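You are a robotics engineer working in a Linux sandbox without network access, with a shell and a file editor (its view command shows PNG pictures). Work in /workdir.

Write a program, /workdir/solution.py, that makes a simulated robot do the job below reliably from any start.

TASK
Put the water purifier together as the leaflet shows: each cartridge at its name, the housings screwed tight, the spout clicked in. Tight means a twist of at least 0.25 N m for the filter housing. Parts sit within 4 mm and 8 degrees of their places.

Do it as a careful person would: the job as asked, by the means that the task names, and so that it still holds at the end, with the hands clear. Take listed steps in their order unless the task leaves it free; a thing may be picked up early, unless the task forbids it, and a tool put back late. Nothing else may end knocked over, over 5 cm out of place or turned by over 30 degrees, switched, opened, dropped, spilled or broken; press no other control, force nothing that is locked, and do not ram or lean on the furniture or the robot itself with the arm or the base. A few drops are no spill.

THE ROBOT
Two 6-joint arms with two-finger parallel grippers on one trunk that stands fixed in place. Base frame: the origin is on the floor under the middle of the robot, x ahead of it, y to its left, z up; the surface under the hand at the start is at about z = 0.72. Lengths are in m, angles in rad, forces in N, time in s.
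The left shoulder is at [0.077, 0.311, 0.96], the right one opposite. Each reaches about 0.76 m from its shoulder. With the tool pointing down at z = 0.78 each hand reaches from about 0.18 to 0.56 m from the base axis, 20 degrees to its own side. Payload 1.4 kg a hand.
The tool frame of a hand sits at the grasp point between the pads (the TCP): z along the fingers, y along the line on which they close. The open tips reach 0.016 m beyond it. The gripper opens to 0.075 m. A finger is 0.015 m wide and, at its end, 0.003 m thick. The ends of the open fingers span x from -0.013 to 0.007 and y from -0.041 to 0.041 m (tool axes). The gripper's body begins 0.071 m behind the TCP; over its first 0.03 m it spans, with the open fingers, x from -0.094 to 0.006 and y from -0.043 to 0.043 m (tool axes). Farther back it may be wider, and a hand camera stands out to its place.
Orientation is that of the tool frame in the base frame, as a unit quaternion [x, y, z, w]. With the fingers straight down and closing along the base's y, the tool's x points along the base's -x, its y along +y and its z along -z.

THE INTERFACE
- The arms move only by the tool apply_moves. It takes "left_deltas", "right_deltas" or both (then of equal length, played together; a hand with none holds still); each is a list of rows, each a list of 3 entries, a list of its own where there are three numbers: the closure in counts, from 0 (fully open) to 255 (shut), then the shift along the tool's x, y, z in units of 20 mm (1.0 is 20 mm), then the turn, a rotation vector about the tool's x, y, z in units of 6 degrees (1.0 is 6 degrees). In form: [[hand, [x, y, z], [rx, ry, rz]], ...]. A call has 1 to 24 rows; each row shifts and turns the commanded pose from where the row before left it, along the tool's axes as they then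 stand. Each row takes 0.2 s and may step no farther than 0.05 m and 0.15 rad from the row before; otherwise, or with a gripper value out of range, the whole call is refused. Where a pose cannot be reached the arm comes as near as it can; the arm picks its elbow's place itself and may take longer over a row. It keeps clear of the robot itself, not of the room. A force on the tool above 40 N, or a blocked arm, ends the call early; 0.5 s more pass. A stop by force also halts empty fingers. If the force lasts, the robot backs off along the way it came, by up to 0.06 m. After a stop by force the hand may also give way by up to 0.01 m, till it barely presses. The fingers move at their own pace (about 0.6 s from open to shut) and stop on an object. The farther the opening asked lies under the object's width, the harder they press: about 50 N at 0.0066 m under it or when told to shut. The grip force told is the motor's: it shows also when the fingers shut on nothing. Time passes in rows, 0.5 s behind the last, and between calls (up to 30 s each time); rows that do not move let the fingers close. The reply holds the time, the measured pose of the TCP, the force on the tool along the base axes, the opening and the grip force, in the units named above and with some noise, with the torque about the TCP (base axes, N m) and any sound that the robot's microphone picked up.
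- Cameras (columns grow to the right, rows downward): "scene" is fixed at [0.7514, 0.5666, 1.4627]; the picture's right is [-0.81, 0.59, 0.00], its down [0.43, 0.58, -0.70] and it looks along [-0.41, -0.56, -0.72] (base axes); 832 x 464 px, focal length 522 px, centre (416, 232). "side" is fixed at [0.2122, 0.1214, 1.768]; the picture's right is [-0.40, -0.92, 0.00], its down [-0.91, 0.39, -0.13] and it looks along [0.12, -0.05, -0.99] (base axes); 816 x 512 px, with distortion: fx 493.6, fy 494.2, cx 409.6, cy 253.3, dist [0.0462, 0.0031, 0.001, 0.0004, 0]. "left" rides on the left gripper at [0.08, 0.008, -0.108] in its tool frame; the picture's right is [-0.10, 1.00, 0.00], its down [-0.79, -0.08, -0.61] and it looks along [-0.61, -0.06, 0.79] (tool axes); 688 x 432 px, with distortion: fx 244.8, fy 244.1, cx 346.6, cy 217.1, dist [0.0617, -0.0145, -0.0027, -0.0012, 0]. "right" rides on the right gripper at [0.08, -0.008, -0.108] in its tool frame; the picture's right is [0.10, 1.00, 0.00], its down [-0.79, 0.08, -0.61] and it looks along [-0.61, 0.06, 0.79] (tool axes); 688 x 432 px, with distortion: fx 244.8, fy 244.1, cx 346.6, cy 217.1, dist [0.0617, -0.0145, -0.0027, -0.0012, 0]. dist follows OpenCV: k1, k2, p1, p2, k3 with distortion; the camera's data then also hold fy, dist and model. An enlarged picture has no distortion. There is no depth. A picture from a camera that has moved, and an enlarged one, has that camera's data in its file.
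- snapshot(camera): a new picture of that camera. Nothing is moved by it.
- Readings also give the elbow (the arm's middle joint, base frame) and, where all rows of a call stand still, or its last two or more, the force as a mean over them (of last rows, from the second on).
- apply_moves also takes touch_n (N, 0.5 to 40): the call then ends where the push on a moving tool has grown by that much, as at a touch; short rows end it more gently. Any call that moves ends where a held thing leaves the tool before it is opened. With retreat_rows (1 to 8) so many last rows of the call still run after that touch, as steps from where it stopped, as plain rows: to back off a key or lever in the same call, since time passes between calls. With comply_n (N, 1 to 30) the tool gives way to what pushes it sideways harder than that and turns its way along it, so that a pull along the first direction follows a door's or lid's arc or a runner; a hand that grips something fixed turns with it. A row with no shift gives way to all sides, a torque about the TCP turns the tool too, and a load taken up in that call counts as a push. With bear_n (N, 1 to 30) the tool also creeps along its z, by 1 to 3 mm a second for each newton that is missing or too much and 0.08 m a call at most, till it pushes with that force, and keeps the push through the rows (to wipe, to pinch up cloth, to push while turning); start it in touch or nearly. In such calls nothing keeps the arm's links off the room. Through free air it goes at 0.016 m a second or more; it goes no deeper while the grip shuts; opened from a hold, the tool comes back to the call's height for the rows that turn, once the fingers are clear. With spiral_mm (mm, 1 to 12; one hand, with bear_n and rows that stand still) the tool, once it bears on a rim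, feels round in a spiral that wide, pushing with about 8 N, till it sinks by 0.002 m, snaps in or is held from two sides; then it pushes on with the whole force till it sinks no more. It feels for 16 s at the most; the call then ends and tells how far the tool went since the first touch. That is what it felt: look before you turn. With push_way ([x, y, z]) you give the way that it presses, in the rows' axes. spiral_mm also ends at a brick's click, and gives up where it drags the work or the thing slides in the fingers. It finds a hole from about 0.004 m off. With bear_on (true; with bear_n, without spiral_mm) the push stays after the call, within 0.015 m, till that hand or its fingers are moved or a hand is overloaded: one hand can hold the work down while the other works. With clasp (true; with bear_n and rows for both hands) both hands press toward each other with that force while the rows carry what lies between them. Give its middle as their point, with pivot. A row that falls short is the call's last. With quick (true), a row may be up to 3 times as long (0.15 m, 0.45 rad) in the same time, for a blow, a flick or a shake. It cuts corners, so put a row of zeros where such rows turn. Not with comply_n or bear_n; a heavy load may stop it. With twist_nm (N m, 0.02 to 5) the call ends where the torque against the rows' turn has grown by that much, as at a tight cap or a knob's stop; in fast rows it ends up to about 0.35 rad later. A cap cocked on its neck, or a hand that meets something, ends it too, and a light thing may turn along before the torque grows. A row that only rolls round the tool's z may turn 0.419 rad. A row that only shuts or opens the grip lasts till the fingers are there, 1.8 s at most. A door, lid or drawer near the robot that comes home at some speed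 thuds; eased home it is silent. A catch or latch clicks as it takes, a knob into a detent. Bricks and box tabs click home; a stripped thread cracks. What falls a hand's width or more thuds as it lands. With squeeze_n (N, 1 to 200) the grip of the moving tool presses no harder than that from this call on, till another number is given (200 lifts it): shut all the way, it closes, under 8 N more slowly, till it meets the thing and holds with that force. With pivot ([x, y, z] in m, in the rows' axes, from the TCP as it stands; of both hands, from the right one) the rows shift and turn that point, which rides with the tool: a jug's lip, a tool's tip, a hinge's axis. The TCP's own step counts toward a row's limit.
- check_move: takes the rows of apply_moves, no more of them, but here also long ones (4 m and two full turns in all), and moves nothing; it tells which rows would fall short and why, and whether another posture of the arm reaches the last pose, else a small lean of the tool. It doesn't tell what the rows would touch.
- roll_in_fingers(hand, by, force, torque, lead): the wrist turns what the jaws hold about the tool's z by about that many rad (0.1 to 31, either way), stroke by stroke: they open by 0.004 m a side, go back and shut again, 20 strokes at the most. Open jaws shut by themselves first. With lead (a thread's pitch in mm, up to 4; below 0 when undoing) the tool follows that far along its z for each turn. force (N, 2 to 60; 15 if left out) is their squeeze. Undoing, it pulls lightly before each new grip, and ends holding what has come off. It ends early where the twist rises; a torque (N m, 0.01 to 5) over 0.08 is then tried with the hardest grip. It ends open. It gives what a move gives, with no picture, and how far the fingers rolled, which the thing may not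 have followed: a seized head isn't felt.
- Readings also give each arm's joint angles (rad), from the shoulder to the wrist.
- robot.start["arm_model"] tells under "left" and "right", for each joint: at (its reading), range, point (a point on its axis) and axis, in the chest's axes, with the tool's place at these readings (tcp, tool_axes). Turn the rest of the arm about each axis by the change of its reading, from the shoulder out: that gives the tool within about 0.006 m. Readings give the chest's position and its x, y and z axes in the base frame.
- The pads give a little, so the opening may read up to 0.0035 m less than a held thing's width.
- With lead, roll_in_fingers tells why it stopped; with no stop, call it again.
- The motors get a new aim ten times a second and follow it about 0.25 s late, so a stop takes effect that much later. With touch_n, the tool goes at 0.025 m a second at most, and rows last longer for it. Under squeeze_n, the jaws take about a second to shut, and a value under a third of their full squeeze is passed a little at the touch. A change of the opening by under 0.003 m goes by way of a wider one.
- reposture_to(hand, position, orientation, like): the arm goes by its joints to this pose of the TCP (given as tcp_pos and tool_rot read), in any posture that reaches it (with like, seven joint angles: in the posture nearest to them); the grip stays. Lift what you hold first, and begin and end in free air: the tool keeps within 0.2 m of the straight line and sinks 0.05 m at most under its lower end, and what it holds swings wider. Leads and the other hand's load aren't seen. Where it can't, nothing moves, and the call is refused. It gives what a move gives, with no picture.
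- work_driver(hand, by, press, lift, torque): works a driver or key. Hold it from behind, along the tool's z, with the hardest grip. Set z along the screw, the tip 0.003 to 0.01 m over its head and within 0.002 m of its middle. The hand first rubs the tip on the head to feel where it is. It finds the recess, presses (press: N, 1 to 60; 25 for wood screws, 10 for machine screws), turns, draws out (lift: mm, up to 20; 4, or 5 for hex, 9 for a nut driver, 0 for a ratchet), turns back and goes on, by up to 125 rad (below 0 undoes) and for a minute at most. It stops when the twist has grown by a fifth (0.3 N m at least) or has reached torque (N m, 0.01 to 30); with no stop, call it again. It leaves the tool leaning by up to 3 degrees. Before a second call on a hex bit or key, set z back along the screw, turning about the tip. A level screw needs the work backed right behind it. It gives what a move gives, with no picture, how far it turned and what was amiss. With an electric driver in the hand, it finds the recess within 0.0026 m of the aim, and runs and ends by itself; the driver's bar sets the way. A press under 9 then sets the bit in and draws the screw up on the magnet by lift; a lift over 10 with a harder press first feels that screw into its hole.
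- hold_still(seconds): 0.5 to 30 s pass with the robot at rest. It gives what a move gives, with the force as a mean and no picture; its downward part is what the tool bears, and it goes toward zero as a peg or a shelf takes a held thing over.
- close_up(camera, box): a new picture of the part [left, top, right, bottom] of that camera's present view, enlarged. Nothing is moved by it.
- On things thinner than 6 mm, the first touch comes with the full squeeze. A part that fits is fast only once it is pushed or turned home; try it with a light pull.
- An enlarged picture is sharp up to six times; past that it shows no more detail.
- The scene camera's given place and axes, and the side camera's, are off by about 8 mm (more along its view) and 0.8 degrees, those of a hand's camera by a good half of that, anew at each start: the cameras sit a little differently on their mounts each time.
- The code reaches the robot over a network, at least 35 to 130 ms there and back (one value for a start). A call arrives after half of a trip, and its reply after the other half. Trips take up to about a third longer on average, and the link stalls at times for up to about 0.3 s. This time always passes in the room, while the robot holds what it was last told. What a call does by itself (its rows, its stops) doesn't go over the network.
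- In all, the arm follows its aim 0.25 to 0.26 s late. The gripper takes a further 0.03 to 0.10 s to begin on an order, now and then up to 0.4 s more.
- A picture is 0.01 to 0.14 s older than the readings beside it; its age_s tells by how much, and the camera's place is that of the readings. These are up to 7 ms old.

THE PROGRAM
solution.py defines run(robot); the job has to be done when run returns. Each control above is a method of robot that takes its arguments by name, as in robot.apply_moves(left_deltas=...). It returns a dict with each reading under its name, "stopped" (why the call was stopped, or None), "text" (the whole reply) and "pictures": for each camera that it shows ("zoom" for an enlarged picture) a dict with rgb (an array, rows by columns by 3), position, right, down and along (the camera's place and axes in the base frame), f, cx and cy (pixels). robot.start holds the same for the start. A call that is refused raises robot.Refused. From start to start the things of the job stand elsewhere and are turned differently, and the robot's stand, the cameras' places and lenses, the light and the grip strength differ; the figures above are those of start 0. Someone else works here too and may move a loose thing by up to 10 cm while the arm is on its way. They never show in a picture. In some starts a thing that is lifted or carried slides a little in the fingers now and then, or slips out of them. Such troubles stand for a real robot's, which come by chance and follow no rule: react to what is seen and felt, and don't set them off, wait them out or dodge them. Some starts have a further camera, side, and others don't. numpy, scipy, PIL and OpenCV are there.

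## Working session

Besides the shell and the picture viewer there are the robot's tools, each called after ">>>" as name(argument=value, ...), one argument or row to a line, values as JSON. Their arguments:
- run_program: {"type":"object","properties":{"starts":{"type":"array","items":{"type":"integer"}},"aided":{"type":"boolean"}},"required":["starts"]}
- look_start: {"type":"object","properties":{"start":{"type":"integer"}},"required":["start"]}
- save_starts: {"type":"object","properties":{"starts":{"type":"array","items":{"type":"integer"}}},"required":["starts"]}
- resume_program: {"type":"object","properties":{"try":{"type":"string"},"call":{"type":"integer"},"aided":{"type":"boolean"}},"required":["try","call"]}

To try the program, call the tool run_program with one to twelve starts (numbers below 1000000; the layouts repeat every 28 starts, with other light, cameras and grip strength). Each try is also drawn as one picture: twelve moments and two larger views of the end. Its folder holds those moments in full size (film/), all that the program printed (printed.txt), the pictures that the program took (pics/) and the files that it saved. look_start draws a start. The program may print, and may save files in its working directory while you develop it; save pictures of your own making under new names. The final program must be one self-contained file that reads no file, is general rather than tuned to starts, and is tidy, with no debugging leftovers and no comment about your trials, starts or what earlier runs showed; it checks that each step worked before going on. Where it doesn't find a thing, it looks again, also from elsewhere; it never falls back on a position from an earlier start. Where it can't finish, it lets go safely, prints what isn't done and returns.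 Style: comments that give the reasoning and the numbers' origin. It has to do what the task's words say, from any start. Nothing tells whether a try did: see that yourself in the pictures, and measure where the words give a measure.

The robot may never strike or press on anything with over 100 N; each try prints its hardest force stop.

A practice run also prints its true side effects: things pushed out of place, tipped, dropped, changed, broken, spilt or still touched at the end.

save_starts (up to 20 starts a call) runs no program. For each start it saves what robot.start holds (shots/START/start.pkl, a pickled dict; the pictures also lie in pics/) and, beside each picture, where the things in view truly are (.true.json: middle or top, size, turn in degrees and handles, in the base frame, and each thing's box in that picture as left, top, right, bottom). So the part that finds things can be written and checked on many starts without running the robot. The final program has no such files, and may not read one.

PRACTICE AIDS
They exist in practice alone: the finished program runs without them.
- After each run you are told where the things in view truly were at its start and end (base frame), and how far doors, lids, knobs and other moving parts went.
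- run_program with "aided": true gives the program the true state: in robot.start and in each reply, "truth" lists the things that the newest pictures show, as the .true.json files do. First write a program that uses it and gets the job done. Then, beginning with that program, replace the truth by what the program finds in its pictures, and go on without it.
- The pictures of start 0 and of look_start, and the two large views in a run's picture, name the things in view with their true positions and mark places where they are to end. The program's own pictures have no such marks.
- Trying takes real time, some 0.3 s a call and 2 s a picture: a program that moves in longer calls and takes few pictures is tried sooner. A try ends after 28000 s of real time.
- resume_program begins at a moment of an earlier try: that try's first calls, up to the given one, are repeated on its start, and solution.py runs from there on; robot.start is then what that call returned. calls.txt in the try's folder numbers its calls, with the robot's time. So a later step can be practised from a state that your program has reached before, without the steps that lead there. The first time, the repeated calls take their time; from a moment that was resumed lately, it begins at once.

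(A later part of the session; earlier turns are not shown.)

```bash
cd /workdir; cat src/70_parts.py src/80_eyes.py src/82_hands.py
```

```text
# ---------------------------------------------------------------- the parts and how they are held

TIP_CORNERS = np.array([[0.006, 0, 0.0155], [-0.0023, 0, 0.0156], [-0.0122, 0, 0.0069]])
SPINS = pose(about_z(np.radians(np.arange(0, 360, 15))))


class Grip:
    """Holds are poses of the tool in the part's frame. The hand leans about the line on which the
    fingers close; a lean of 10 to 25 degrees lets the camera see the foot of the part best."""

    def __init__(self, width, squeeze, stand_off, pad, heights, leans, spins=(0,), by_tips=False):
        self.width, self.squeeze, self.stand_off, self.pad = width, squeeze, stand_off, pad
        holds, self.leans, self.costs = [], [], []
        for (rank, height), lean, spin in itertools.product(enumerate(heights), np.radians(leans), np.radians(spins)):
            rot = hand_axes(spin, lean)
            lowest = ((TIP_CORNERS - pad) @ rot[2]).min() if by_tips else 0
            holds.append(pose(rot, Z * (height - lowest) - rot @ pad))
            self.leans.append(lean)
            self.costs.append(0.1 * rank + 2 * max(0, 0.15 - lean) + 2.5 * max(0, lean - 0.42))
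        self.holds, self.leans, self.costs = np.array(holds), np.array(self.leans), np.array(self.costs)


LEANS = [-90, -75, -60, -45, -30, -15, 0, 10, 20, 30, 40, 50, 60, 75, 90]
RING_GRIP = Grip(0.055, 45, 0.03, np.array([0.001, 0, 0.012]), [-0.001], [0, 10, 20, 30, 40], by_tips=True)
PLUG_GRIP = Grip(0.015, 20, 0.035, np.array([0, 0, 0.009]), [0.0162], LEANS[3:-2], by_tips=True)
CARTRIDGE_GRIP = Grip(0.0346, 25, 0.055, np.array([-0.004, 0, -0.001]), [0.075, 0.055], LEANS)
HOUSING_GRIP = Grip(0.0512, 30, 0.065, np.array([-0.004, 0, -0.001]), [0.108, 0.085], LEANS)
SPOUT_GRIP = Grip(0.008, 50, 0.075, np.array([-0.004, 0, -0.001]), [0.152], [0, 10, 20, 30, 40, 50], [-90, 90])


class Part:
    """A part lies about (mark), is in a hand (holder, in_hand), or has been fitted (seat).

    tilts are those of its axis (degrees) at which it can rest, floors the heights it may rest on.
    """

    def __init__(self, name, shape, grip=None, colour=None, tilts=(0,), floors=(TABLE + 0.004,)):
        self.name, self.shape, self.grip, self.colour, self.tilts, self.floors = name, shape, grip, colour, tilts, floors
        self.mark = self.holder = self.in_hand = self.seat = None

    def stances(self, yaws):
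        """Its poses at rest around the origin, with this many headings of a tilted axis."""
        return [self.shape.stance(math.radians(tilt), yaw, floor) for tilt in self.tilts for floor in self.floors
                for yaw in np.arange(yaws if tilt % 180 else 1) * 2 * math.pi / yaws]

    def rivals(self, at):
        """The poses that colour alone cannot tell from this one."""
        middle = carry(at, self.shape.middle)
        if isinstance(self.shape, Spout):
            return list(about_axis(at[:3, 3], at, np.radians(np.arange(0, 360, 15))))
        if self.shape is PLUG:
            return [shifted(stance, middle * [1, 1, 0]) for stance in self.stances(12)]
        if abs(at[2, 2]) > 0.5:
            return [at]
        turns = np.add.outer([0, math.pi] if self.shape is HOUSING else [0], [-0.13, 0, 0.13]).ravel()
        return list(about_axis(middle, at, turns))


def ease(room, gap):
    """Cost of a posture from its room to the joint limits (rad) and to other things (m)."""
    return np.where((room > 0.07) & (gap > 0), 0.03 / np.maximum(room - 0.04, 1e-3) + 0.004 / (np.abs(gap) + 0.002), np.inf)


# ---------------------------------------------------------------- seeing

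class Eyes:
    """Keeps track of where the base and the parts are."""

    def __init__(self, link):
        self.link, self.chart = link, Map()
        self.arms = [Arm(link, name) for name in SIDE]
        self.lenses = {arm: View(arm, link.readings["pictures"][arm.name]) for arm in self.arms}
        self.base = Part("base", BASE)
        self.rings = [Part("seal ring", RING, RING_GRIP, "red", floors=TABLE + np.array([0.002, 0.016, BASE.top]))
                      for _ in range(3)]
        self.cartridges = [Part(name + " cartridge", CARTRIDGES[name], CARTRIDGE_GRIP, colour, (0, 90))
                           for name, colour in (("sediment", "white"), ("carbon", "black"), ("mineral", "green"))]
        self.plugs = [Part("end plug", PLUG, PLUG_GRIP, "yellow", (0, 53, 117, 180)) for _ in range(3)]
        self.housings = [Part("housing", HOUSING, HOUSING_GRIP, "blue", (0, 90.7)) for _ in range(3)]
        self.spout = Part("spout", STORED_SPOUT, SPOUT_GRIP, "chrome")
        self.parts = self.rings + self.cartridges + self.plugs + self.housings + [self.spout]
        self.fixtures, self.bare, self.tours = [], None, 0

    def tool(self, arm):
        return self.chart.tool(arm.side, arm.q)

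    def where(self, part):
        if part.holder:
            return self.tool(part.holder) @ part.in_hand
        if part.mark:
            return part.mark.pose
        return None if part.seat is None else self.base.mark.pose @ part.seat

    def known(self, *but):
        """The things whose place is known, with their poses."""
        placed = [(part, self.where(part)) for part in [self.base] + self.parts if part not in but]
        return [(part, at) for part, at in placed if at is not None]

    def picture(self, arm, points=None):
        """An enlarged picture that takes in these points of the room, or all but the lens's rim."""
        lens = self.lenses[arm]
        size, middle = lens.size * 0.884, lens.size * [0.5, 0.442]
        if points is not None:
            pixels = lens.pixels(carry(inverse(self.tool(arm) @ self.chart.on_hand(lens)), points))
            low, high = np.clip(pixels.min(0) - 12, 0, lens.size), np.clip(pixels.max(0) + 12, 0, lens.size)
            size = lens.size * np.clip(((high - low) / lens.size).max(), 0.22, 0.884)
            middle = np.clip((low + high) / 2, size / 2, lens.size - size / 2)
        box = [int(edge) for edge in (*(middle - size / 2), *(middle + size / 2))]
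        view = View(arm, self.link.call("close_up", camera=arm.name, box=box)["pictures"]["zoom"])
        view.hide_hand(inverse(self.chart.on_hand(view)), 0.0015 if self.chart.fingers else 0.007)
        return view

    def screens(self, view, part, at):
        """What may hide a part that has this pose in the view's camera frame."""
        back, middle = inverse(self.chart.camera(view)), carry(at, part.shape.middle)
        found = []
        for where, solids, bore in (screen for other, there in self.known(part) for screen in other.shape.screens(back @ there)):
            (radius, bottom, _), top = solids[0], solids[-1][2]
            centre = carry(where, Z * (bottom + top) / 2)
            wide = math.hypot(radius, (top - bottom) / 2) / length(centre) + (part.shape.reach + 0.02) / length(middle)
            if length(unit(centre) - unit(middle)) < 1.2 * wide:
                found.append((where, solids, bore))
        return found

    def sight(self, view, part, at, spread, slip=0.008):
        """Fit a part near the pose where it is expected in the camera frame, or return None."""
        shape, screens = part.shape, self.screens(view, part, at)
        pixel = shape.distance(inverse(at)[:3, 3]) / view.f

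        def starts():
            yield view.vote(shape, at, 0.003, screens)
            slid = view.slide(shape, at, slip, screens)[0]
            # From coarse to fine, beginning at 4 mm, for when the part is also turned.
            rough = view.fit(shape, slid, spread, screens, np.geomspace(np.clip(0.004 / pixel, 4, 24), 4, 4))
            if rough:
                yield view.vote(shape, rough.pose, 0.002, screens)
            if not rough or best is None or best.support > 0.5:
                yield view.vote(shape, best.pose if best and best.support > 0.65 else slid, 0.006, screens)

        best = None
        for start in starts():
            fit = view.fit(shape, start, spread, screens)
            if fit and fit.count >= 14 and fit.support > (best.support if best else 0):
                best = fit
                if fit.support > shape.plain:
                    break
        return best if best and best.support > shape.plain - 0.2 else None

    def sight_mark(self, view, part, mark):
        at, spread = self.chart.expect(view, mark.pose, mark.spread + spread_of(0.03, 0.003))
        sighting = self.sight(view, part, at, spread, min(0.02, 2 * math.sqrt(spread[3, 3] + spread[4, 4])))
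        note("observe", part.name, sighting and (round(sighting.support, 2), sighting.count), view=view,
             shape=part.shape, at=sighting.pose if sighting else at, screens=self.screens(view, part, at))
        return sighting

    def observe(self, view, part):
        """Add what the view shows of a thing that lies about; if it has moved, start it afresh."""
        mark = part.mark
        sighting = self.sight_mark(view, part, mark)
        if sighting is None:
            return False
        at, spread = self.chart.expect(view, mark.pose, mark.spread)
        misfit = sighting.misfit(at)
        surprise = math.sqrt(misfit @ np.linalg.solve(sighting.root @ spread @ sighting.root.T + np.eye(6), misfit))
        note("  surprise", round(surprise, 1), "shift", (sighting.pose[:3, 3] - at[:3, 3]) * 1e3)
        if surprise > 6:
            part.mark = resting(part.shape, mark.pose, 0.01)
        self.chart.add(view, part.mark, sighting)
        return True

    def observe_held(self, view, part):
        on_hand = self.chart.on_hand(view)
        into = both(on_hand[:3, :3].T)
        # The pads fix the part's axis between them; along them it may slide and pivot.
        pivot = lever_effect(part.in_hand[:3, 3] - part.grip.pad)
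        spread = into @ pivot @ spread_of([0.01, 0.06, 0.02], [0.002, 0.0006, 0.002]) @ pivot.T @ into.T
        sighting = None
        for pivoted in (0, 0.12, -0.12, 0.25, -0.25):
            at = inverse(on_hand) @ pose(about_y(pivoted), part.grip.pad) @ shifted(part.in_hand, -part.grip.pad)
            fit = self.sight(view, part, at, spread)
            if fit and (sighting is None or fit.support > sighting.support):
                sighting = fit
            if sighting and sighting.support > 0.8:
                break
        note("held", part.name, sighting and (round(sighting.support, 2), sighting.count,
             difference(on_hand @ sighting.pose, part.in_hand) * 1e3), view=view,
             shape=part.shape, at=sighting.pose if sighting else at, screens=self.screens(view, part, at))
        if sighting:
            part.in_hand = on_hand @ sighting.pose
        return sighting is not None

    def look(self, arm, points, things):
        """Take a picture of the points and bring these things up to date. Returns those seen."""
        view = self.picture(arm, points)
        seen = [part for part in things if part.holder and self.observe_held(view, part)]
        seen += [part for part in things if part.mark and self.observe(view, part)]
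        if view.sightings:
            self.chart.solve()
        view.forget()
        return seen


def resting(shape, at, doubt):
    """A landmark for a thing that rests near this pose, doubt (m) being how far off it may be."""
    if shape is BASE:
        return Landmark(upright(at[0, 3], at[1, 3], TABLE, heading(at[:3, 0])),
                        spread_of([0.0005, 0.0005, 0.2], [doubt, doubt, 0.0002]))
    if at[2, 2] > 0.98:
        return Landmark(at if shape is STORED_SPOUT else pose(swing(at[:3, 2], Z) @ at[:3, :3], at[:3, 3]),
                        spread_of([0.015, 0.015, 0.2], [doubt, doubt, 0.004]))
    return Landmark(at, spread_of(0.1, [doubt, doubt, 0.005]))


def corners(shape, at, margin=0.0):
    """Points that span a shape."""
    balls = moved_balls(at, shape.balls())
    return np.vstack([balls[:, :3] + way * (balls[:, 3:] + margin) for way in np.vstack([np.eye(3), -np.eye(3)])])


# ---------------------------------------------------------------- moving

class Hands(Eyes):
    """Takes the hands to things without touching others."""

    def obstacles(self, arm, *but):
        blocks = self.fixtures + [one for part, at in self.known(*but) if part.holder is not arm
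                                  for one in part.shape.blocks(at)]
        for other in self.arms:
            if other is not arm:
                centres, radii = arm_balls(self.chart, other.side, other.q, np.array([[-0.02, 0, -0.03, 0.065],
                                                                                     [-0.005, 0, -0.11, 0.1]]))
                blocks += [block(pose(at=at), 0, 0, -radius, radius, radius) for at, radius in zip(centres, radii)]
        return blocks

    def held_by(self, arm):
        return next((part for part in self.parts if part.holder is arm), None)

    def clearance(self, arm, q, on_tool, blocks):
        """Least gap for each of a stack of joint readings; the boards count as a floor."""
        centres, radii = arm_balls(self.chart, arm.side, q, on_tool)
        floor = np.full(len(radii), TABLE + 0.024)
        floor[:2 * len(FINGER_BALLS)] = floor[2 * len(FINGER_BALLS) + len(BODY_BALLS):] = TABLE
        least = np.minimum(gaps(centres, radii, blocks), centres[..., 2] - radii - floor).min(-1)
        return np.minimum(least, gaps(centres[..., :-4, :], radii[:-4], TRUNK).min(-1))

    def travel(self, arm, goal, opening=None):
        """Go to a tool pose through free air."""
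        held = self.held_by(arm)
        on_tool = hand_balls(max(arm.opening, opening or 0))
        if held:
            on_tool = np.vstack([on_tool, moved_balls(held.in_hand, held.shape.balls())])
        blocks = self.obstacles(arm)
        way = find_way(lambda q: self.clearance(arm, q, on_tool, blocks), arm.q, self.chart.joints(arm.side, goal))
        note("travel", arm.name, len(way), goal[:3, 3])
        if opening is not None:
            arm.ask_opening(opening)
        arm.follow(way, rest=2)

    def glide(self, arm, goals, pace=0.012, **options):
        """Go to a tool pose, or through a stack of them, along straight lines."""
        tools = [self.tool(arm)]
        for goal in np.reshape(goals, (-1, 4, 4)):
            start, step = tools[-1], difference(goal, tools[-1])
            count = 1 + int(max(length(step[3:]) / 0.02, length(step[:3]) / 0.1))
            tools += [nudged(start, step * (k + 1) / count) for k in range(count)]
        path = self.chart.joints(arm.side, np.array(tools[1:]))
        if leeway(path).min() < 0:
            raise Trouble("a place is out of reach")
        arm.follow(list(path), pace, **options)

    def settle(self, arm, goal, point, way, tolerance):
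        """Bring a point of the tool exactly to where the goal pose has it."""
        q = self.chart.joints(arm.side, goal)
        before = carry(self.tool(arm), point) - carry(goal, point)
        calls = len(self.link.robot.log)
        arm.settle(q, point, way, tolerance)
        note("settle", before * 1e3, "->", (carry(self.tool(arm), point) - carry(goal, point)) * 1e3,
             np.degrees(difference(self.tool(arm), goal)[:3]), len(self.link.robot.log) - calls)

    def options(self, arm, part, at, rise, holds):
        """For each hold, the cost and the tool pose of the best way to have the part at this pose:
        the open hand must get there along its fingers, and the part straight up by rise."""
        spins = SPINS[:1] if part.shape is SPOUT else SPINS
        tools = at @ spins @ holds[:, None]
        back = tools[..., :3, 2] * -part.grip.stand_off
        q = self.chart.joints(arm.side, np.array([shifted(tools, by) for by in (
            0, back / 2, back, Z * rise / 2, Z * rise)]))
        room, gap = leeway(q).min(0), np.zeros(tools.shape[:2])
        near = room > 0.07
        if near.any():
            on_tool = hand_balls(part.grip.width + 0.008)
            # What the part goes onto is no wider than the part, so it is not in the fingers' way.
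            blocks = [(frame, sizes) for frame, sizes in self.obstacles(arm, part)
                      if sizes[0] or length((frame - at)[:2, 3]) > 0.008]
            gap[near] = self.clearance(arm, q[:, near], on_tool, blocks).min(0)
        costs = ease(room, gap) + (0.25 * (q[..., 4] - math.pi / 2) ** 2 + 0.03 * q[..., 5] ** 2).max(0)
        best = costs.argmin(1)
        return costs.min(1), tools[np.arange(len(holds)), best]

    def pick(self, arm, part, tool):
        """Grasp a part with the tool at about this pose, and lift it."""
        grip = part.grip
        hold = inverse(part.mark.pose) @ tool
        self.travel(arm, tool @ pose(at=-Z * grip.stand_off), grip.width + 0.016)
        if part not in self.look(arm, corners(part.shape, part.mark.pose, 0.03), [part]):
            raise Trouble(f"the {part.name} is not where it was")
        tool = part.mark.pose @ hold
        self.glide(arm, tool @ pose(at=-Z * 0.012))
        self.glide(arm, tool, 0.004, rest=2)
        self.settle(arm, tool, np.zeros(3), tool[:3, 2], 0.001)
        arm.set_opening(0, grip.squeeze)
        note("gripped", arm.opening, arm.reading("finger_force"), difference(self.tool(arm), tool) * 1e3)
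        if abs(arm.opening - grip.width + 0.001) > 0.0035:
            raise Trouble(f"the fingers missed the {part.name}")
        part.in_hand = inverse(self.tool(arm)) @ part.mark.pose
        part.holder, part.mark = arm, None
        part.in_hand[1, 3] -= carry(part.in_hand, Z * hold[2, 3])[1]
        self.glide(arm, shifted(self.tool(arm), Z * 0.04))

    def over(self, part, target, height):
        """The tool pose that has the held part on the target's axis, this high above it."""
        now = self.where(part)
        rot = target[:3, :3] if part.shape is SPOUT else swing(now[:3, 2], target[:3, 2]) @ now[:3, :3]
        return pose(rot, carry(target, Z * height)) @ inverse(part.in_hand)
```

```bash
cd /workdir; cat src/84_survey.py exp/common.py exp/p7.py exp/p5.py
```

```text
# ---------------------------------------------------------------- surveying the table

def lookout(side, bearing, out, yaw):
    """A tool pose above everything on the table: bearing (degrees outwards) and distance from the
    shoulder, and the hand's yaw. Far out the arm keeps this height only with the hand tilted."""
    swung = about_z(math.radians(bearing) * side)
    rot = swung @ about_y(-np.interp(out, [0.2, 0.3, 0.42], [0.05, 0.1, 0.26])) @ hand_axes(math.radians(yaw) * side)
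    return pose(rot, shoulder(side) + swung @ [out, 0, 0.05])


PARKED = (25, 0.27, 0)
TOUR = np.array([(50, 0.33, -45), (0, 0.22, 0), (-5, 0.4, -65), (-40, 0.27, 0), (-35, 0.42, 70)])
LOOKOUTS = list(itertools.product(range(-60, 61, 15), (0.2, 0.27, 0.34, 0.41), range(-80, 81, 20)))


class Survey(Hands):
    """Finds the base and the parts by looking from above with both hands."""

    def park(self, arm):
        goal = lookout(arm.side, *PARKED)
        if length((self.tool(arm) - goal)[:3, 3]) > 0.06:
            self.travel(arm, goal, None if self.held_by(arm) else FULL_OPENING)

    def tour(self):
        """Pictures from six lookouts of each hand; every tour takes somewhat different ones."""
        stops = list(TOUR + np.array([8, -0.015, 12]) * (0, 1, -1)[self.tours % 3])
        views = []
        # The hands go opposite ways round, so that they never meet in the middle.
        for pair in zip(stops + [PARKED], stops[::-1] + [PARKED]):
            aims = {}
            for arm, stop in zip(self.arms, pair):
                # At the outset a hand may be low, with nothing known of what stands near it.
                path = [] if self.tours or views else [arm.q - [0, 0.17, 0, -0.1, 0, 0]]
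                arm.ask_opening(FULL_OPENING)
                aims[arm] = arm.lead(path + [backward(arm.side, lookout(arm.side, *stop))], 0.04)
            self.link.play({arm: own + own[-1:] * 2 for arm, own in aims.items()})
            views += [self.picture(arm) for arm in self.arms]
        self.tours += 1
        return views

    def peer(self, part, at, earlier):
        """An enlarged picture of a place, from the lookout that is nearest and most unlike the earlier views."""
        middle = carry(at, part.shape.middle)
        sights = [unit(middle - self.chart.camera(view)[:3, 3]) for view in earlier]
        choices = []
        for arm in self.arms:
            lens, tools = self.lenses[arm], np.array([lookout(arm.side, *stop) for stop in LOOKOUTS])
            cameras = tools @ self.chart.on_hand(lens)
            local = carry(inverse(cameras), corners(part.shape, at))
            # The fingers fill the lower half of the picture.
            outside = np.maximum(abs(lens.pixels(local) / lens.size - [0.5, 0.26]) - [0.33, 0.2], 0).sum(2).mean(1)
            sight = middle - cameras[:, :3, 3]
            unlike = np.min([np.full(len(tools), 0.7)] + [np.linalg.norm(unit(sight) - old, axis=1) for old in sights], 0)
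            costs = np.linalg.norm(sight, axis=1) - 0.3 * unlike + 3 * outside
            costs[leeway(self.chart.joints(arm.side, tools)) < 0.1] = np.inf
            choices.append((costs.min(), arm, tools[costs.argmin()]))
        _, arm, tool = min(choices, key=lambda choice: choice[0])
        self.make_room(arm)
        self.travel(arm, tool)
        return self.picture(arm, corners(part.shape, at, 0.03))

    def make_room(self, arm):
        for other in self.arms:
            if other is not arm:
                self.park(other)

    def find_fingers(self, views):
        """The fingers show where each camera sits on its hand; in the mean of a tour only they are sharp."""
        for arm in self.arms:
            own = [view for view in views if view.arm is arm]
            mean, shape = copy.copy(own[0]), Fingers(own[0].opening)
            mean.rgb = np.uint8(np.exp(sum(LOG[view.rgb] for view in own) / len(own)) - 11.5)
            sighting = mean.fit(shape, mean.slide(shape, inverse(mean.mount), 0.012, (), 14)[0], spread_of(0.005, 0.008))
            if sighting is None:
                raise Trouble("a hand camera does not show its fingers")
            self.chart.fingers[arm.side] = (own[0], sighting)
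            for view in own:
                view.hide_hand(sighting.pose, 0.0015)

    def find_base(self, views):
        """Look for the base where it was, and else everywhere. Returns whether it was seen."""
        fitted = [part for part in self.parts if part.seat is not None]
        seen = self.base.mark and sum(self.observe(view, self.base) for view in views) > len(views) // 4
        if not seen:
            found = [(view, search_base(view, self.chart.camera(view), fitted)) for view in views]
            found = [(view, sighting, self.chart.camera(view) @ sighting.pose) for view, sighting in found if sighting]
            if not found:
                return False
            # A view of one end alone can get the base the wrong way round; the fullest one decides.
            best = max(found, key=lambda one: one[1].count)[2]
            self.base.mark = resting(BASE, best, 1)
            for view, sighting, at in found:
                if at[:3, 0] @ best[:3, 0] > 0.9 and length((at - best)[:3, 3]) < 0.12:
                    self.chart.add(view, self.base.mark, sighting)
        self.chart.solve(3)
        return True

    def plainest(self, views, part, at, most):
        """The views that show a part at this pose largest, with a weight and the screens of each."""
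        found = []
        for view in views:
            local = inverse(self.chart.camera(view)) @ at
            points = carry(local, part.shape.balls()[:, :3])
            found.append((view.shows(view.pixels(points)).mean() ** 2 * view.f / max(points[:, 2].mean(), 0.05), view, local))
        found.sort(key=lambda one: -one[0])
        return [(weight, view, self.screens(view, part, local)) for weight, view, local in found[:most] if weight > 300]

    def agreement(self, shown, part, at):
        """How well the part's outline meets edges in these views, from -1 to 1."""
        scores = [weight * view.slide(part.shape, inverse(self.chart.camera(view)) @ at, 0.012, screens)[1]
                  for weight, view, screens in shown]
        return sum(scores) / (sum(weight for weight, *_ in shown) + 200)

    def vacant(self, part, at):
        balls = moved_balls(at, part.shape.balls())
        blocks = self.fixtures + [one for other, where in self.known(part) for one in other.shape.blocks(where)]
        return gaps(balls[:, :3], balls[:, 3], blocks).min() > -0.012

    def examine(self, views, part, poses):
        """Of these poses, the one that the views bear out best: the share of its outline that was
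        found, a landmark for it, and the sightings."""
        shown = self.plainest(views, part, poses[0], 5)
        poses = sorted(poses, key=lambda at: -self.agreement(shown[:3], part, at))[:3]
        tried = []
        for at in poses:
            mark = resting(part.shape, at, 0.006)
            fits = [(weight, view, self.sight_mark(view, part, mark)) for weight, view, _ in shown]
            share = sum(weight * fit.support for weight, _, fit in fits if fit) / (sum(one[0] for one in shown) + 1)
            tried.append((share, mark, [(view, fit) for _, view, fit in fits if fit]))
            if share > 0.85:
                break
        note("examine", part.name, [(one[0], len(one[2])) for one in tried], len(shown), carry(poses[0], part.shape.middle), poses[0][:3, 2])
        # Most parts stand, so it takes clear evidence to believe that one has tipped over.
        return max(tried, key=lambda one: one[0] + 0.12 * one[1].pose[2, 2])

    def confirm(self, views, part, places):
        """Check a place by its edges, with closer looks while there is doubt."""
        at, close = places[0][1], []
        poses = part.rivals(at)
        poses += [other for _, other in places[1:4] if length((other - at)[:3, 3]) < 0.1 and abs(other[2, 2] - at[2, 2]) > 0.5]
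        while True:
            share, mark, fits = self.examine(views + close, part, poses)
            # Chrome mirrors its surroundings, and from afar other things pass for the spout.
            enough = len(close) == 2 or len(fits) > 2 - len(close) and (close or part is not self.spout)
            if enough and share > (0.75, 0.7, 0.5)[len(close)]:
                part.mark = mark
                for view, fit in fits:
                    self.chart.add(view, mark, fit)
                return
            if len(close) == 2 or close and not any(view in close for view, _ in fits) and share < 0.3:
                return
            close.append(self.peer(part, mark.pose, close + [view for view, _ in fits[:2]]))

    def locate(self, views, votes, alike):
        """Find parts of one kind: colour says where they may be, edges confirm it."""
        kind = alike[0]
        places = [(score, at) for score, at in votes.candidates(kind.shape, kind.colour, kind.stances(24), 40)
                  if score > 0.25 and self.vacant(kind, at)]
        places = [(score + self.agreement(self.plainest(views, kind, at, 3), kind, at), at)
                  for score, at in places if score > 0.6 * places[0][0]]
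        places.sort(key=lambda place: -place[0])
        for _ in range(len(alike) + 3):
            part = next((part for part in alike if not part.mark), None)
            places = [place for place in places if part and place[0] > 0.6 and self.vacant(part, place[1])]
            if not places:
                break
            note("candidate", part.name, [place[0] for place in places[:4]])
            self.confirm(views, part, places)
            places = places[1:]
        self.chart.solve(2)

    def missing(self):
        return [part for part in self.parts if self.where(part) is None]

    def take_stock(self, views):
        """Find the leaflet, the parts that are missing and the bare table in these views."""
        # Each kind that is found improves the calibration for the fainter ones after it.
        for colours in (("red", "green", "black", "blue"), ("yellow", "white", "chrome")):
            votes = Votes(views, [self.chart.camera(view) for view in views])
            facing = [upright(0, 0, TABLE, yaw) for yaw in np.radians(np.arange(-120, -59, 3))]
            [(score, at)] = votes.candidates(LEAFLET, "ink", facing, 1)
            note("leaflet", score, at[:3, 3], heading(at[:3, 0]))
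            self.fixtures = LEAFLET.blocks(at) if score > 0.5 else self.fixtures
            for colour in colours:
                alike = [part for part in self.missing() if part.colour == colour]
                if alike:
                    self.locate(views, votes, alike)
        self.bare = votes.bare_table()

    def survey(self):
        """Find the base and all that lies about; with something missing, look again from elsewhere."""
        views = []
        for attempt in range(3):
            for arm in self.arms:
                if self.tours:
                    self.park(arm)
            fresh = self.tour()
            views += fresh
            if not self.chart.fingers:
                self.find_fingers(fresh)
            if not attempt:
                for part in self.parts:
                    part.mark = None
            if self.find_base(fresh):
                self.take_stock(views)
                if not self.missing():
                    break
        for view in views:
            view.forget()
        if not self.base.mark:
            raise Trouble("the base is not to be seen")
def survey_poses(side):
    out=[]
    for az,r,z,tilt,yaw in ((25,.27,1.01,6,0),(0,.22,1.01,3,0),(-5,.40,1.0,12,-65),(-40,.27,1.01,5,0),(-35,.42,1.0,14,70)):
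        a=math.radians(az)*side
        p=shoulder(side)*[1,1,0]+[r*math.cos(a),r*math.sin(a),z]
        R=about_z(a)@about_y(-math.radians(tilt))@hand_axes(math.radians(yaw)*side)
        out.append(backward(side,pose(R,p)))
    return out if side>0 else out[::-1]
def dev_survey(J):
    import copy
    link=J.link; arms=J.arms; M=J.chart; P={a:survey_poses(a.side) for a in arms}; V=[]; T=list(link.readings['truth'])
    for k in range(5):
        paths={a:[P[a][k]] for a in arms}
        if k==0:
            for a in arms: paths[a].insert(0,a.q-[0,.17,0,-.1,0,0])
        aims={a:a.lead(paths[a],.04) for a in arms}
        link.play({a:v+v[-1:]*2 for a,v in aims.items()})
        V+=[J.picture(a) for a in arms]
    for side in (1,-1):
        own=[v for v in V if v.arm.side==side]; v=own[0]; m=copy.copy(v); m.image=np.mean([u.image for u in own],0); m.blurs={}
        F=Fingers(v.opening); s=m.fit(F,m.slide(F,inverse(v.mount),.012)[0],spread_of(.005,.008)); M.fingers[side]=(m,s)
        for u in own: u.hide_hand(s.pose,.0015)
    for v in V:
        s=search_base(v,M.camera(v))
        if s:
            if J.base.mark is None: J.base.mark=resting(BASE,M.camera(v)@s.pose,1)
            M.add(v,J.base.mark,s)
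    M.solve(3)
    b=[t for t in T if 'base' in t['name']][0]; G=J.base.mark.pose@inverse(upright(*b['centre'][:2],TABLE,np.radians(b['yaw'])))
    for t in T:
        p=next((p for p in J.parts if p.name in t['name'] and not p.mark and 'board' not in t['name']),None)
        if p and t['tilt']<10:
            c=np.array(t['centre']); yaw=np.radians(t['yaw'])
            if p.shape is SPOUT: c=c+about_z(yaw)@Y*.0255
            p.mark=resting(p.shape,G@upright(c[0],c[1],t['foot_top_z'][0],yaw),.003)
    for v in V:
        for p in J.parts:
            if p.mark and v.shows(v.pixels(carry(inverse(M.camera(v))@p.mark.pose,p.shape.middle))): J.observe(v,p)
        v.forget()
    M.solve(2)
    for p in J.parts:
        if p.mark: note(p.name,(inverse(G)@p.mark.pose)[:3,3],p.mark.pose[:3,2])
    J.G=G
def best_plan(J,part,target,rise,arms=None):
    best=(np.inf,)
    for arm in arms or J.arms:
        c1,t1=J.options(arm,part,part.mark.pose,.04,part.grip.holds); c2,t2=J.options(arm,part,target,rise,part.grip.holds)
        c=c1+c2+part.grip.costs; k=c.argmin()
        if c[k]<best[0]: best=(c[k],arm,t1[k],t2[k],np.degrees(part.grip.leans[k]))
    note('plan',part.name,best[0],*( (best[1].name,best[4]) if len(best)>1 else ()))
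    return best
def park(J,arm): J.travel(arm,pose(hand_axes(.5*arm.side,.15),[.27,.42*arm.side,1.02]))
def neck_seat(k,z): return upright(*BASE.necks[k],z)
def hover(J,arm,part,target,h,n=2,also=()):
    for i in range(n):
        goal=J.over(part,target(),h)
        if length(difference(goal,J.tool(arm))[3:])>.004: J.glide(arm,goal,.008,rest=2)
        J.settle(arm,goal,part.in_hand[:3,3],Z,.0004)
        J.look(arm,np.vstack([corners(part.shape,J.where(part),.01),carry(target(),circle(.09,0,1)[0])]),[part,J.base,*also])
        e=inverse(target())@J.where(part); note('HOVER',e[:3,3]*1e3,'tilt',np.degrees(e[:2,2]))
        if math.hypot(*e[:2,3])<.0005: break
def state(J,arm,part,target,what):
    e=inverse(target)@J.where(part); note(what,e[:3,3]*1e3,'tilt',np.degrees(e[:2,2]),'F',np.array(arm.reading('wrist_force')),'open',arm.opening)
def release(J,arm,part,at):
    arm.relax(); arm.set_opening(part.grip.width+.012); part.holder=None; part.mark=resting(part.shape,at,.003)
    J.glide(arm,J.tool(arm)@pose(at=-Z*part.grip.stand_off),.008,rest=2)
    J.look(arm,np.vstack([corners(part.shape,at,.01),carry(at,circle(.09,0,1)[0])]),[J.base,part])
    e=inverse(J.base.mark.pose)@part.mark.pose; note('RESULT',part.name,e[:3,3]*1e3,'tilt',np.degrees(e[:2,2]))

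def trial(J,arm,part,target,entry,off,down,pace=.002,also=(),force=None):
    "one insertion try with a deliberate offset (x towards the camera, y along the fingers' line)"
    t=J.tool(arm); ax=unit(t[:3,0]*[1,1,0]); ay=cross(Z,ax); d=(off[0]*ax+off[1]*ay)*1e-3
    tg=lambda:shifted(target(),d)
    goal=J.over(part,tg(),entry); J.glide(arm,goal,.006,rest=2); J.settle(arm,goal,part.in_hand[:3,3],Z,.0004)
    old=part.in_hand
    J.look(arm,np.vstack([corners(part.shape,J.where(part),.01),carry(target(),circle(.07,0,1)[0])]),[part,J.base,*also])
    goal=J.over(part,tg(),entry); J.settle(arm,goal,part.in_hand[:3,3],Z,.0004)
    def rel(): e=J.where(part)[:3,3]-target()[:3,3]; return np.array([e@ax,e@ay,e[2]])*1e3
    a=rel(); J.glide(arm,J.over(part,tg(),down),pace,rest=2,force=force); b=rel()
    note('TRIAL',off,'pivoted',np.degrees(difference(part.in_hand,old)[1]),'from',a,'to',b,'F',np.array(arm.reading('wrist_force')))
def frame_of(J,arm):
    t=J.tool(arm); ax=unit(t[:3,0]*[1,1,0]); return np.array([ax,cross(Z,ax),Z])
def align(J,arm,part,target,h,tol,tries=5,also=None,off=(0,0),top=.012):
    F=frame_of(J,arm); d=(off[0]*F[0]+off[1]*F[1])*1e-3
    for i in range(tries):
        goal=J.over(part,shifted(target(),d),h)
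        if length(difference(goal,J.tool(arm))[3:])>.004: J.glide(arm,goal,.006,rest=2)
        J.settle(arm,goal,part.in_hand[:3,3],Z,tol*.7)
        J.look(arm,np.vstack([carry(target(),circle(.034,z,1)[0]) for z in (-.005,h+top)]),[part,*(also or [J.base])])
        e=F@(J.where(part)[:3,3]-target()[:3,3]); note('ALIGN',e*1e3,'tilt',np.degrees(F[:2]@J.where(part)[:3,2]))
        if math.hypot(*(e[:2]-np.array(off)*1e-3))<tol and abs(e[2]-h)<.0022: break
    return e
def begin(robot):
    robot=Rec(robot); J=Hands(Link(robot)); dev_survey(J)
    for a in J.arms: park(J,a)
    return robot,J
def fetch(J,part,target,rise,above):
    r=best_plan(J,part,target,rise)
    if r[0]>99: raise Trouble('no plan')
    c,arm,t1,t2,lean=r
    if getattr(J,'busy',arm) is not arm: park(J,J.busy)
    J.busy=arm
    J.pick(arm,part,t1); J.travel(arm,shifted(t2,Z*above)); J.look(arm,None,[part,J.base]); return arm
def orbit(J,at,r=.034,up=.02,zs=(-.015,.005),yaws=range(-180,180,45),tilts=(20,0)):
    for arm in J.arms:
        for yaw in yaws:
            for tilt in tilts:
                g=pose(hand_axes(np.radians(yaw),np.radians(tilt)),at+Z*up); q=J.chart.joints(arm.side,g)
                if leeway(q)<.1 or J.clearance(arm,q[None],hand_balls(.075),J.obstacles(arm))[0]<.003: continue
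                try: J.travel(arm,g,.075)
                except Trouble: continue
                J.picture(arm,np.vstack([at+circle(r,z,1)[0] for z in zs])); note('ORBIT',arm.name,yaw,tilt); break
        park(J,arm)

def do_ring(J,k):
    part=J.parts[k]; seat=lambda:J.base.mark.pose@neck_seat(k,.03); rim=lambda:J.base.mark.pose@neck_seat(k,.044)
    arm=fetch(J,part,shifted(rim(),Z*.002),.04,.025)
    e=align(J,arm,part,rim,.003,.0003); F=frame_of(J,arm)
    arm.set_opening(.064); part.holder=None; part.mark=resting(RING,seat(),.003)
    ok=J.look(arm,np.vstack([carry(rim(),circle(.034,z,1)[0]) for z in (-.015,.012)]),[J.base,part])
    note('DROP',k,e*1e3,'->',part in ok,F@(part.mark.pose[:3,3]-seat()[:3,3])*1e3,np.degrees(F[:2]@part.mark.pose[:3,2]))
    part.mark=None; part.seat=neck_seat(k,.03)
    J.glide(arm,J.tool(arm)@pose(at=-Z*.03),.01)
def push_in(J,part,entry,depth,also,top,tol=.0004):
    seat=lambda:shifted(entry(),-Z*depth)
    arm=fetch(J,part,seat(),depth+.02,depth+.02); F=frame_of(J,arm)
    J.look(arm,np.vstack([corners(part.shape,J.where(part),.005),carry(entry(),circle(.04,0,1)[0])]),[part,*also])
    for t in range(3):
        e=align(J,arm,part,entry,.003,tol,also=also,top=top)
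        J.glide(arm,J.over(part,seat(),-.001),.003,rest=2); d=F@(J.where(part)[:3,3]-seat()[:3,3])
        note('PUSH',part.name,e*1e3,'->',d*1e3,np.array(arm.reading('wrist_force')))
        if d[2]<.003: break
    arm.relax(); arm.set_opening(part.grip.width+.012); part.holder=None; part.mark=resting(part.shape,seat(),.003)
    J.glide(arm,J.tool(arm)@pose(at=-Z*part.grip.stand_off),.008,rest=2)
    ok=J.look(arm,np.vstack([corners(part.shape,seat(),.01),carry(entry(),circle(.04,0,1)[0])]),[*also,part])
    note('RESULT',part.name,part in ok,F@(part.mark.pose[:3,3]-seat()[:3,3])*1e3,np.degrees(F[:2]@part.mark.pose[:3,2]))
def do_cart(J,k): push_in(J,J.parts[3+k],lambda:J.base.mark.pose@neck_seat(k,.05),.019,[J.base],.04,.0006)
def do_plug(J,k): push_in(J,J.parts[6+k],lambda:J.parts[3+k].mark.pose@pose(at=Z*.1),.0115,[J.parts[3+k]],.03)
def tq(J,arm,what):
    t=J.link.readings.get('truth') or []
    note(what,'yaw',np.degrees(heading(J.tool(arm)[:3,1])),'z',J.tool(arm)[2,3]*1e3,'F',np.array(arm.reading('wrist_force')),'T',np.array(arm.reading('torque')),'lag',(arm.aim-arm.q)*1e3,arm.opening)
def truth_of(J,arm,name,near):
    r=J.link.call('snapshot',camera='scene')
    for t in r.get('truth',[]):
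        if (name in t['name'] and 'board' not in t['name'] and length(np.array(t['centre'][:2])-near[:2])<.04) or 'base' in t['name']: note('TRUE',t['name'],t['centre'],t['yaw'],t['tilt'],t['foot_top_z'])
def yaw_range(J,arm,part,A,tool):
    an=np.radians(np.arange(-200,201,5)); q=J.chart.joints(arm.side,about_axis(A,tool,an))
    blocks=[(f,s) for f,s in J.obstacles(arm,part) if s[0] or length(f[:2,3]-A[:2])>.008]
    ok=(leeway(q)>.1)&(J.clearance(arm,q,hand_balls(.064),blocks)>.002)
    i=j=40
    while i>0 and ok[i-1]: i-=1
    while j<80 and ok[j+1]: j+=1
    return an[i],an[j]
def do_housing(J,k):
    entry=lambda:J.base.mark.pose@neck_seat(k,.044)
    hs=[p for p in J.parts[9:12] if p.mark]; part=min(hs,key=lambda p:best_plan(J,p,shifted(entry(),-Z*.005),.04)[0])
    arm=fetch(J,part,shifted(entry(),-Z*.005),.04,.04); F=frame_of(J,arm)
    J.look(arm,np.vstack([corners(part.shape,J.where(part),.005),carry(entry(),circle(.06,0,1)[0])]),[part,J.base])
    e=align(J,arm,part,entry,.004,.001,top=.14,tries=2)
    J.glide(arm,J.over(part,entry(),-.010),.003,rest=2); note('PUSH',e*1e3,F@(J.where(part)[:3,3]-entry()[:3,3])*1e3); tq(J,arm,'down')
    A=entry()[:3,3]; truth_of(J,arm,'housing',A)
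    tool=J.tool(arm); lo,hi=yaw_range(J,arm,part,A,tool); note('RANGE',np.degrees(lo),np.degrees(hi)); at=0; total=0; over=0
    base=abs(np.array(arm.reading('torque'))[2]); 
    for s in range(12):
        n=max(1,round((at-lo)/np.radians(30))); seq=np.linspace(at,lo,n+1)
        for a,b in zip(seq,seq[1:]):
            t=shifted(tool,Z*(J.tool(arm)[2,3]-tool[2,3]-.0003))
            J.glide(arm,about_axis(A,t,np.linspace(a,b,4)[1:]),.01,force=-3*Z); total+=a-b
            tq(J,arm,'turn %d'%np.degrees(total))
            if abs(arm.reading('torque')[2])>.3: over+=1; truth_of(J,arm,'housing',A)
            if over>=4: break
        truth_of(J,arm,'housing',A)
        if over>=4 or total>25: break
        arm.relax(); arm.set_opening(.064)
        t=shifted(tool,Z*(J.tool(arm)[2,3]-tool[2,3]))
        J.glide(arm,about_axis(A,t,np.linspace(lo,hi,12)[1:]),.02,rest=2); at=hi
        arm.set_opening(0,30); note('regrip',arm.opening)
    arm.relax(); arm.set_opening(.066); part.holder=None; part.seat=neck_seat(k,.035)
    J.glide(arm,about_axis(A,shifted(tool,Z*(J.tool(arm)[2,3]-tool[2,3])),np.linspace(b,0,8)[1:]),.02,rest=2)
    J.glide(arm,J.tool(arm)@pose(at=-Z*.06),.01); truth_of(J,arm,'housing',A)
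    J.look(arm,None,[J.base]); J.picture(arm,carry(entry(),circle(.04,0,1)[0]))
def side_look(J,arm,pts,dist,want):
    "camera of arm looks at the points from about direction want"
    mid=pts.mean(0); cam=J.chart.on_hand(J.lenses[arm]); ray=cam[:3,:3]@unit([0,-.35,1]); best=(np.inf,)
    for yaw in np.radians(np.arange(-180,180,10)):
        for tilt in np.radians(np.arange(-20,90,10)):
            R=hand_axes(yaw,tilt); g=pose(R,mid-R@(cam[:3,3]+ray*dist)); q=J.chart.joints(arm.side,g)
            if leeway(q)<.1: continue
            c=length(R@ray-want)
            if c<best[0] and J.clearance(arm,q[None],hand_balls(.075),J.obstacles(arm))[0]>.01: best=(c,g)
    note('SIDE',best[0])
    if best[0]<9: J.travel(arm,best[1]); J.picture(arm,pts)
def do_spout(J):
    part=J.parts[12]
    for dy in (0,30,-30,60,-60,90,-90,120,-120,150,-150,180):
        entry=lambda:J.base.mark.pose@upright(*BASE.socket,.05,np.radians(dy))
        if best_plan(J,part,shifted(entry(),-Z*.019),.04)[0]<9: break
    note('DY',dy)
    arm=fetch(J,part,shifted(entry(),-Z*.019),.04,.04); F=frame_of(J,arm); other=[a for a in J.arms if a is not arm][0]
    at=J.where(part)
    for pts,d in ((carry(at,[[0,0,-.005],[0,0,.06]]),.16),(corners(SPOUT,at),.22)):
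        try: side_look(J,other,pts,d,at[:3,0]*np.sign(at[:3,0]@(at[:3,3]-shoulder(other.side))))
        except Trouble as t: note('T',str(t))
    park(J,other)
    e=align(J,arm,part,entry,.003,.001,top=.2,tries=2,off=(2.,1.))
    J.glide(arm,J.over(part,shifted(entry(),(2*F[0]+F[1])*1e-3),-.001),.002,rest=2); arm.relax()
    way=J.tool(arm)[:3,:3].T@-Z
    r=J.link.call('apply_moves',**{arm.name+'_deltas':[[255,[0,0,0],[0,0,0]]]*2},bear_n=8,spiral_mm=5,push_way=way.tolist())
    note('SPIRAL',r['text'][:700].replace('\n','|'),F@(J.where(part)[:3,3]-entry()[:3,3])*1e3); arm.resync()
    truth_of(J,arm,'spout',J.where(part)[:3,3]-J.where(part)[:3,1]*.0255)
    d=F@(J.where(part)[:3,3]-entry()[:3,3])
    if d[2]>-.012:
        J.glide(arm,shifted(J.tool(arm),Z*.01),.004,rest=2)
        e=align(J,arm,part,entry,.003,.0004,top=.2,tries=3)
        J.glide(arm,J.over(part,entry(),-.02),.003,rest=3); d=F@(J.where(part)[:3,3]-entry()[:3,3]); note('PUSH',e*1e3,d*1e3); tq(J,arm,'down')
    arm.relax(); arm.set_opening(.03); part.holder=None; part.seat=upright(*BASE.socket,.032,np.radians(dy)); J.glide(arm,J.tool(arm)@pose(at=-Z*.075),.01)
    J.picture(arm); truth_of(J,arm,'spout',entry()[:3,3]-entry()[:3,1]*.0255); park(J,arm)
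def run(robot):
    robot,J=begin(robot)
    try:
        for f in (lambda:do_spout(J),lambda:do_ring(J,0),lambda:do_housing(J,0)):
            try: f()
            except Trouble as t:
                note('TROUBLE',str(t))
                for p in J.parts:
                    if p.holder: a=p.holder; a.set_opening(.075); p.holder=None; J.glide(a,J.tool(a)@pose(at=-Z*.06),.01)
    finally: robot.save()
def run(robot):
    robot,J=begin(robot)
    try:
        checkpoint(J,'survey')
        for name,f in (('rings',do_ring),('carts',do_cart),('plugs',do_plug)):
            for k in range(3):
                try: f(J,k)
                except Trouble as t:
                    note('TROUBLE',name,k,str(t))
                    if any(p.holder for p in J.parts): return
            checkpoint(J,name)
    finally: robot.save()
```

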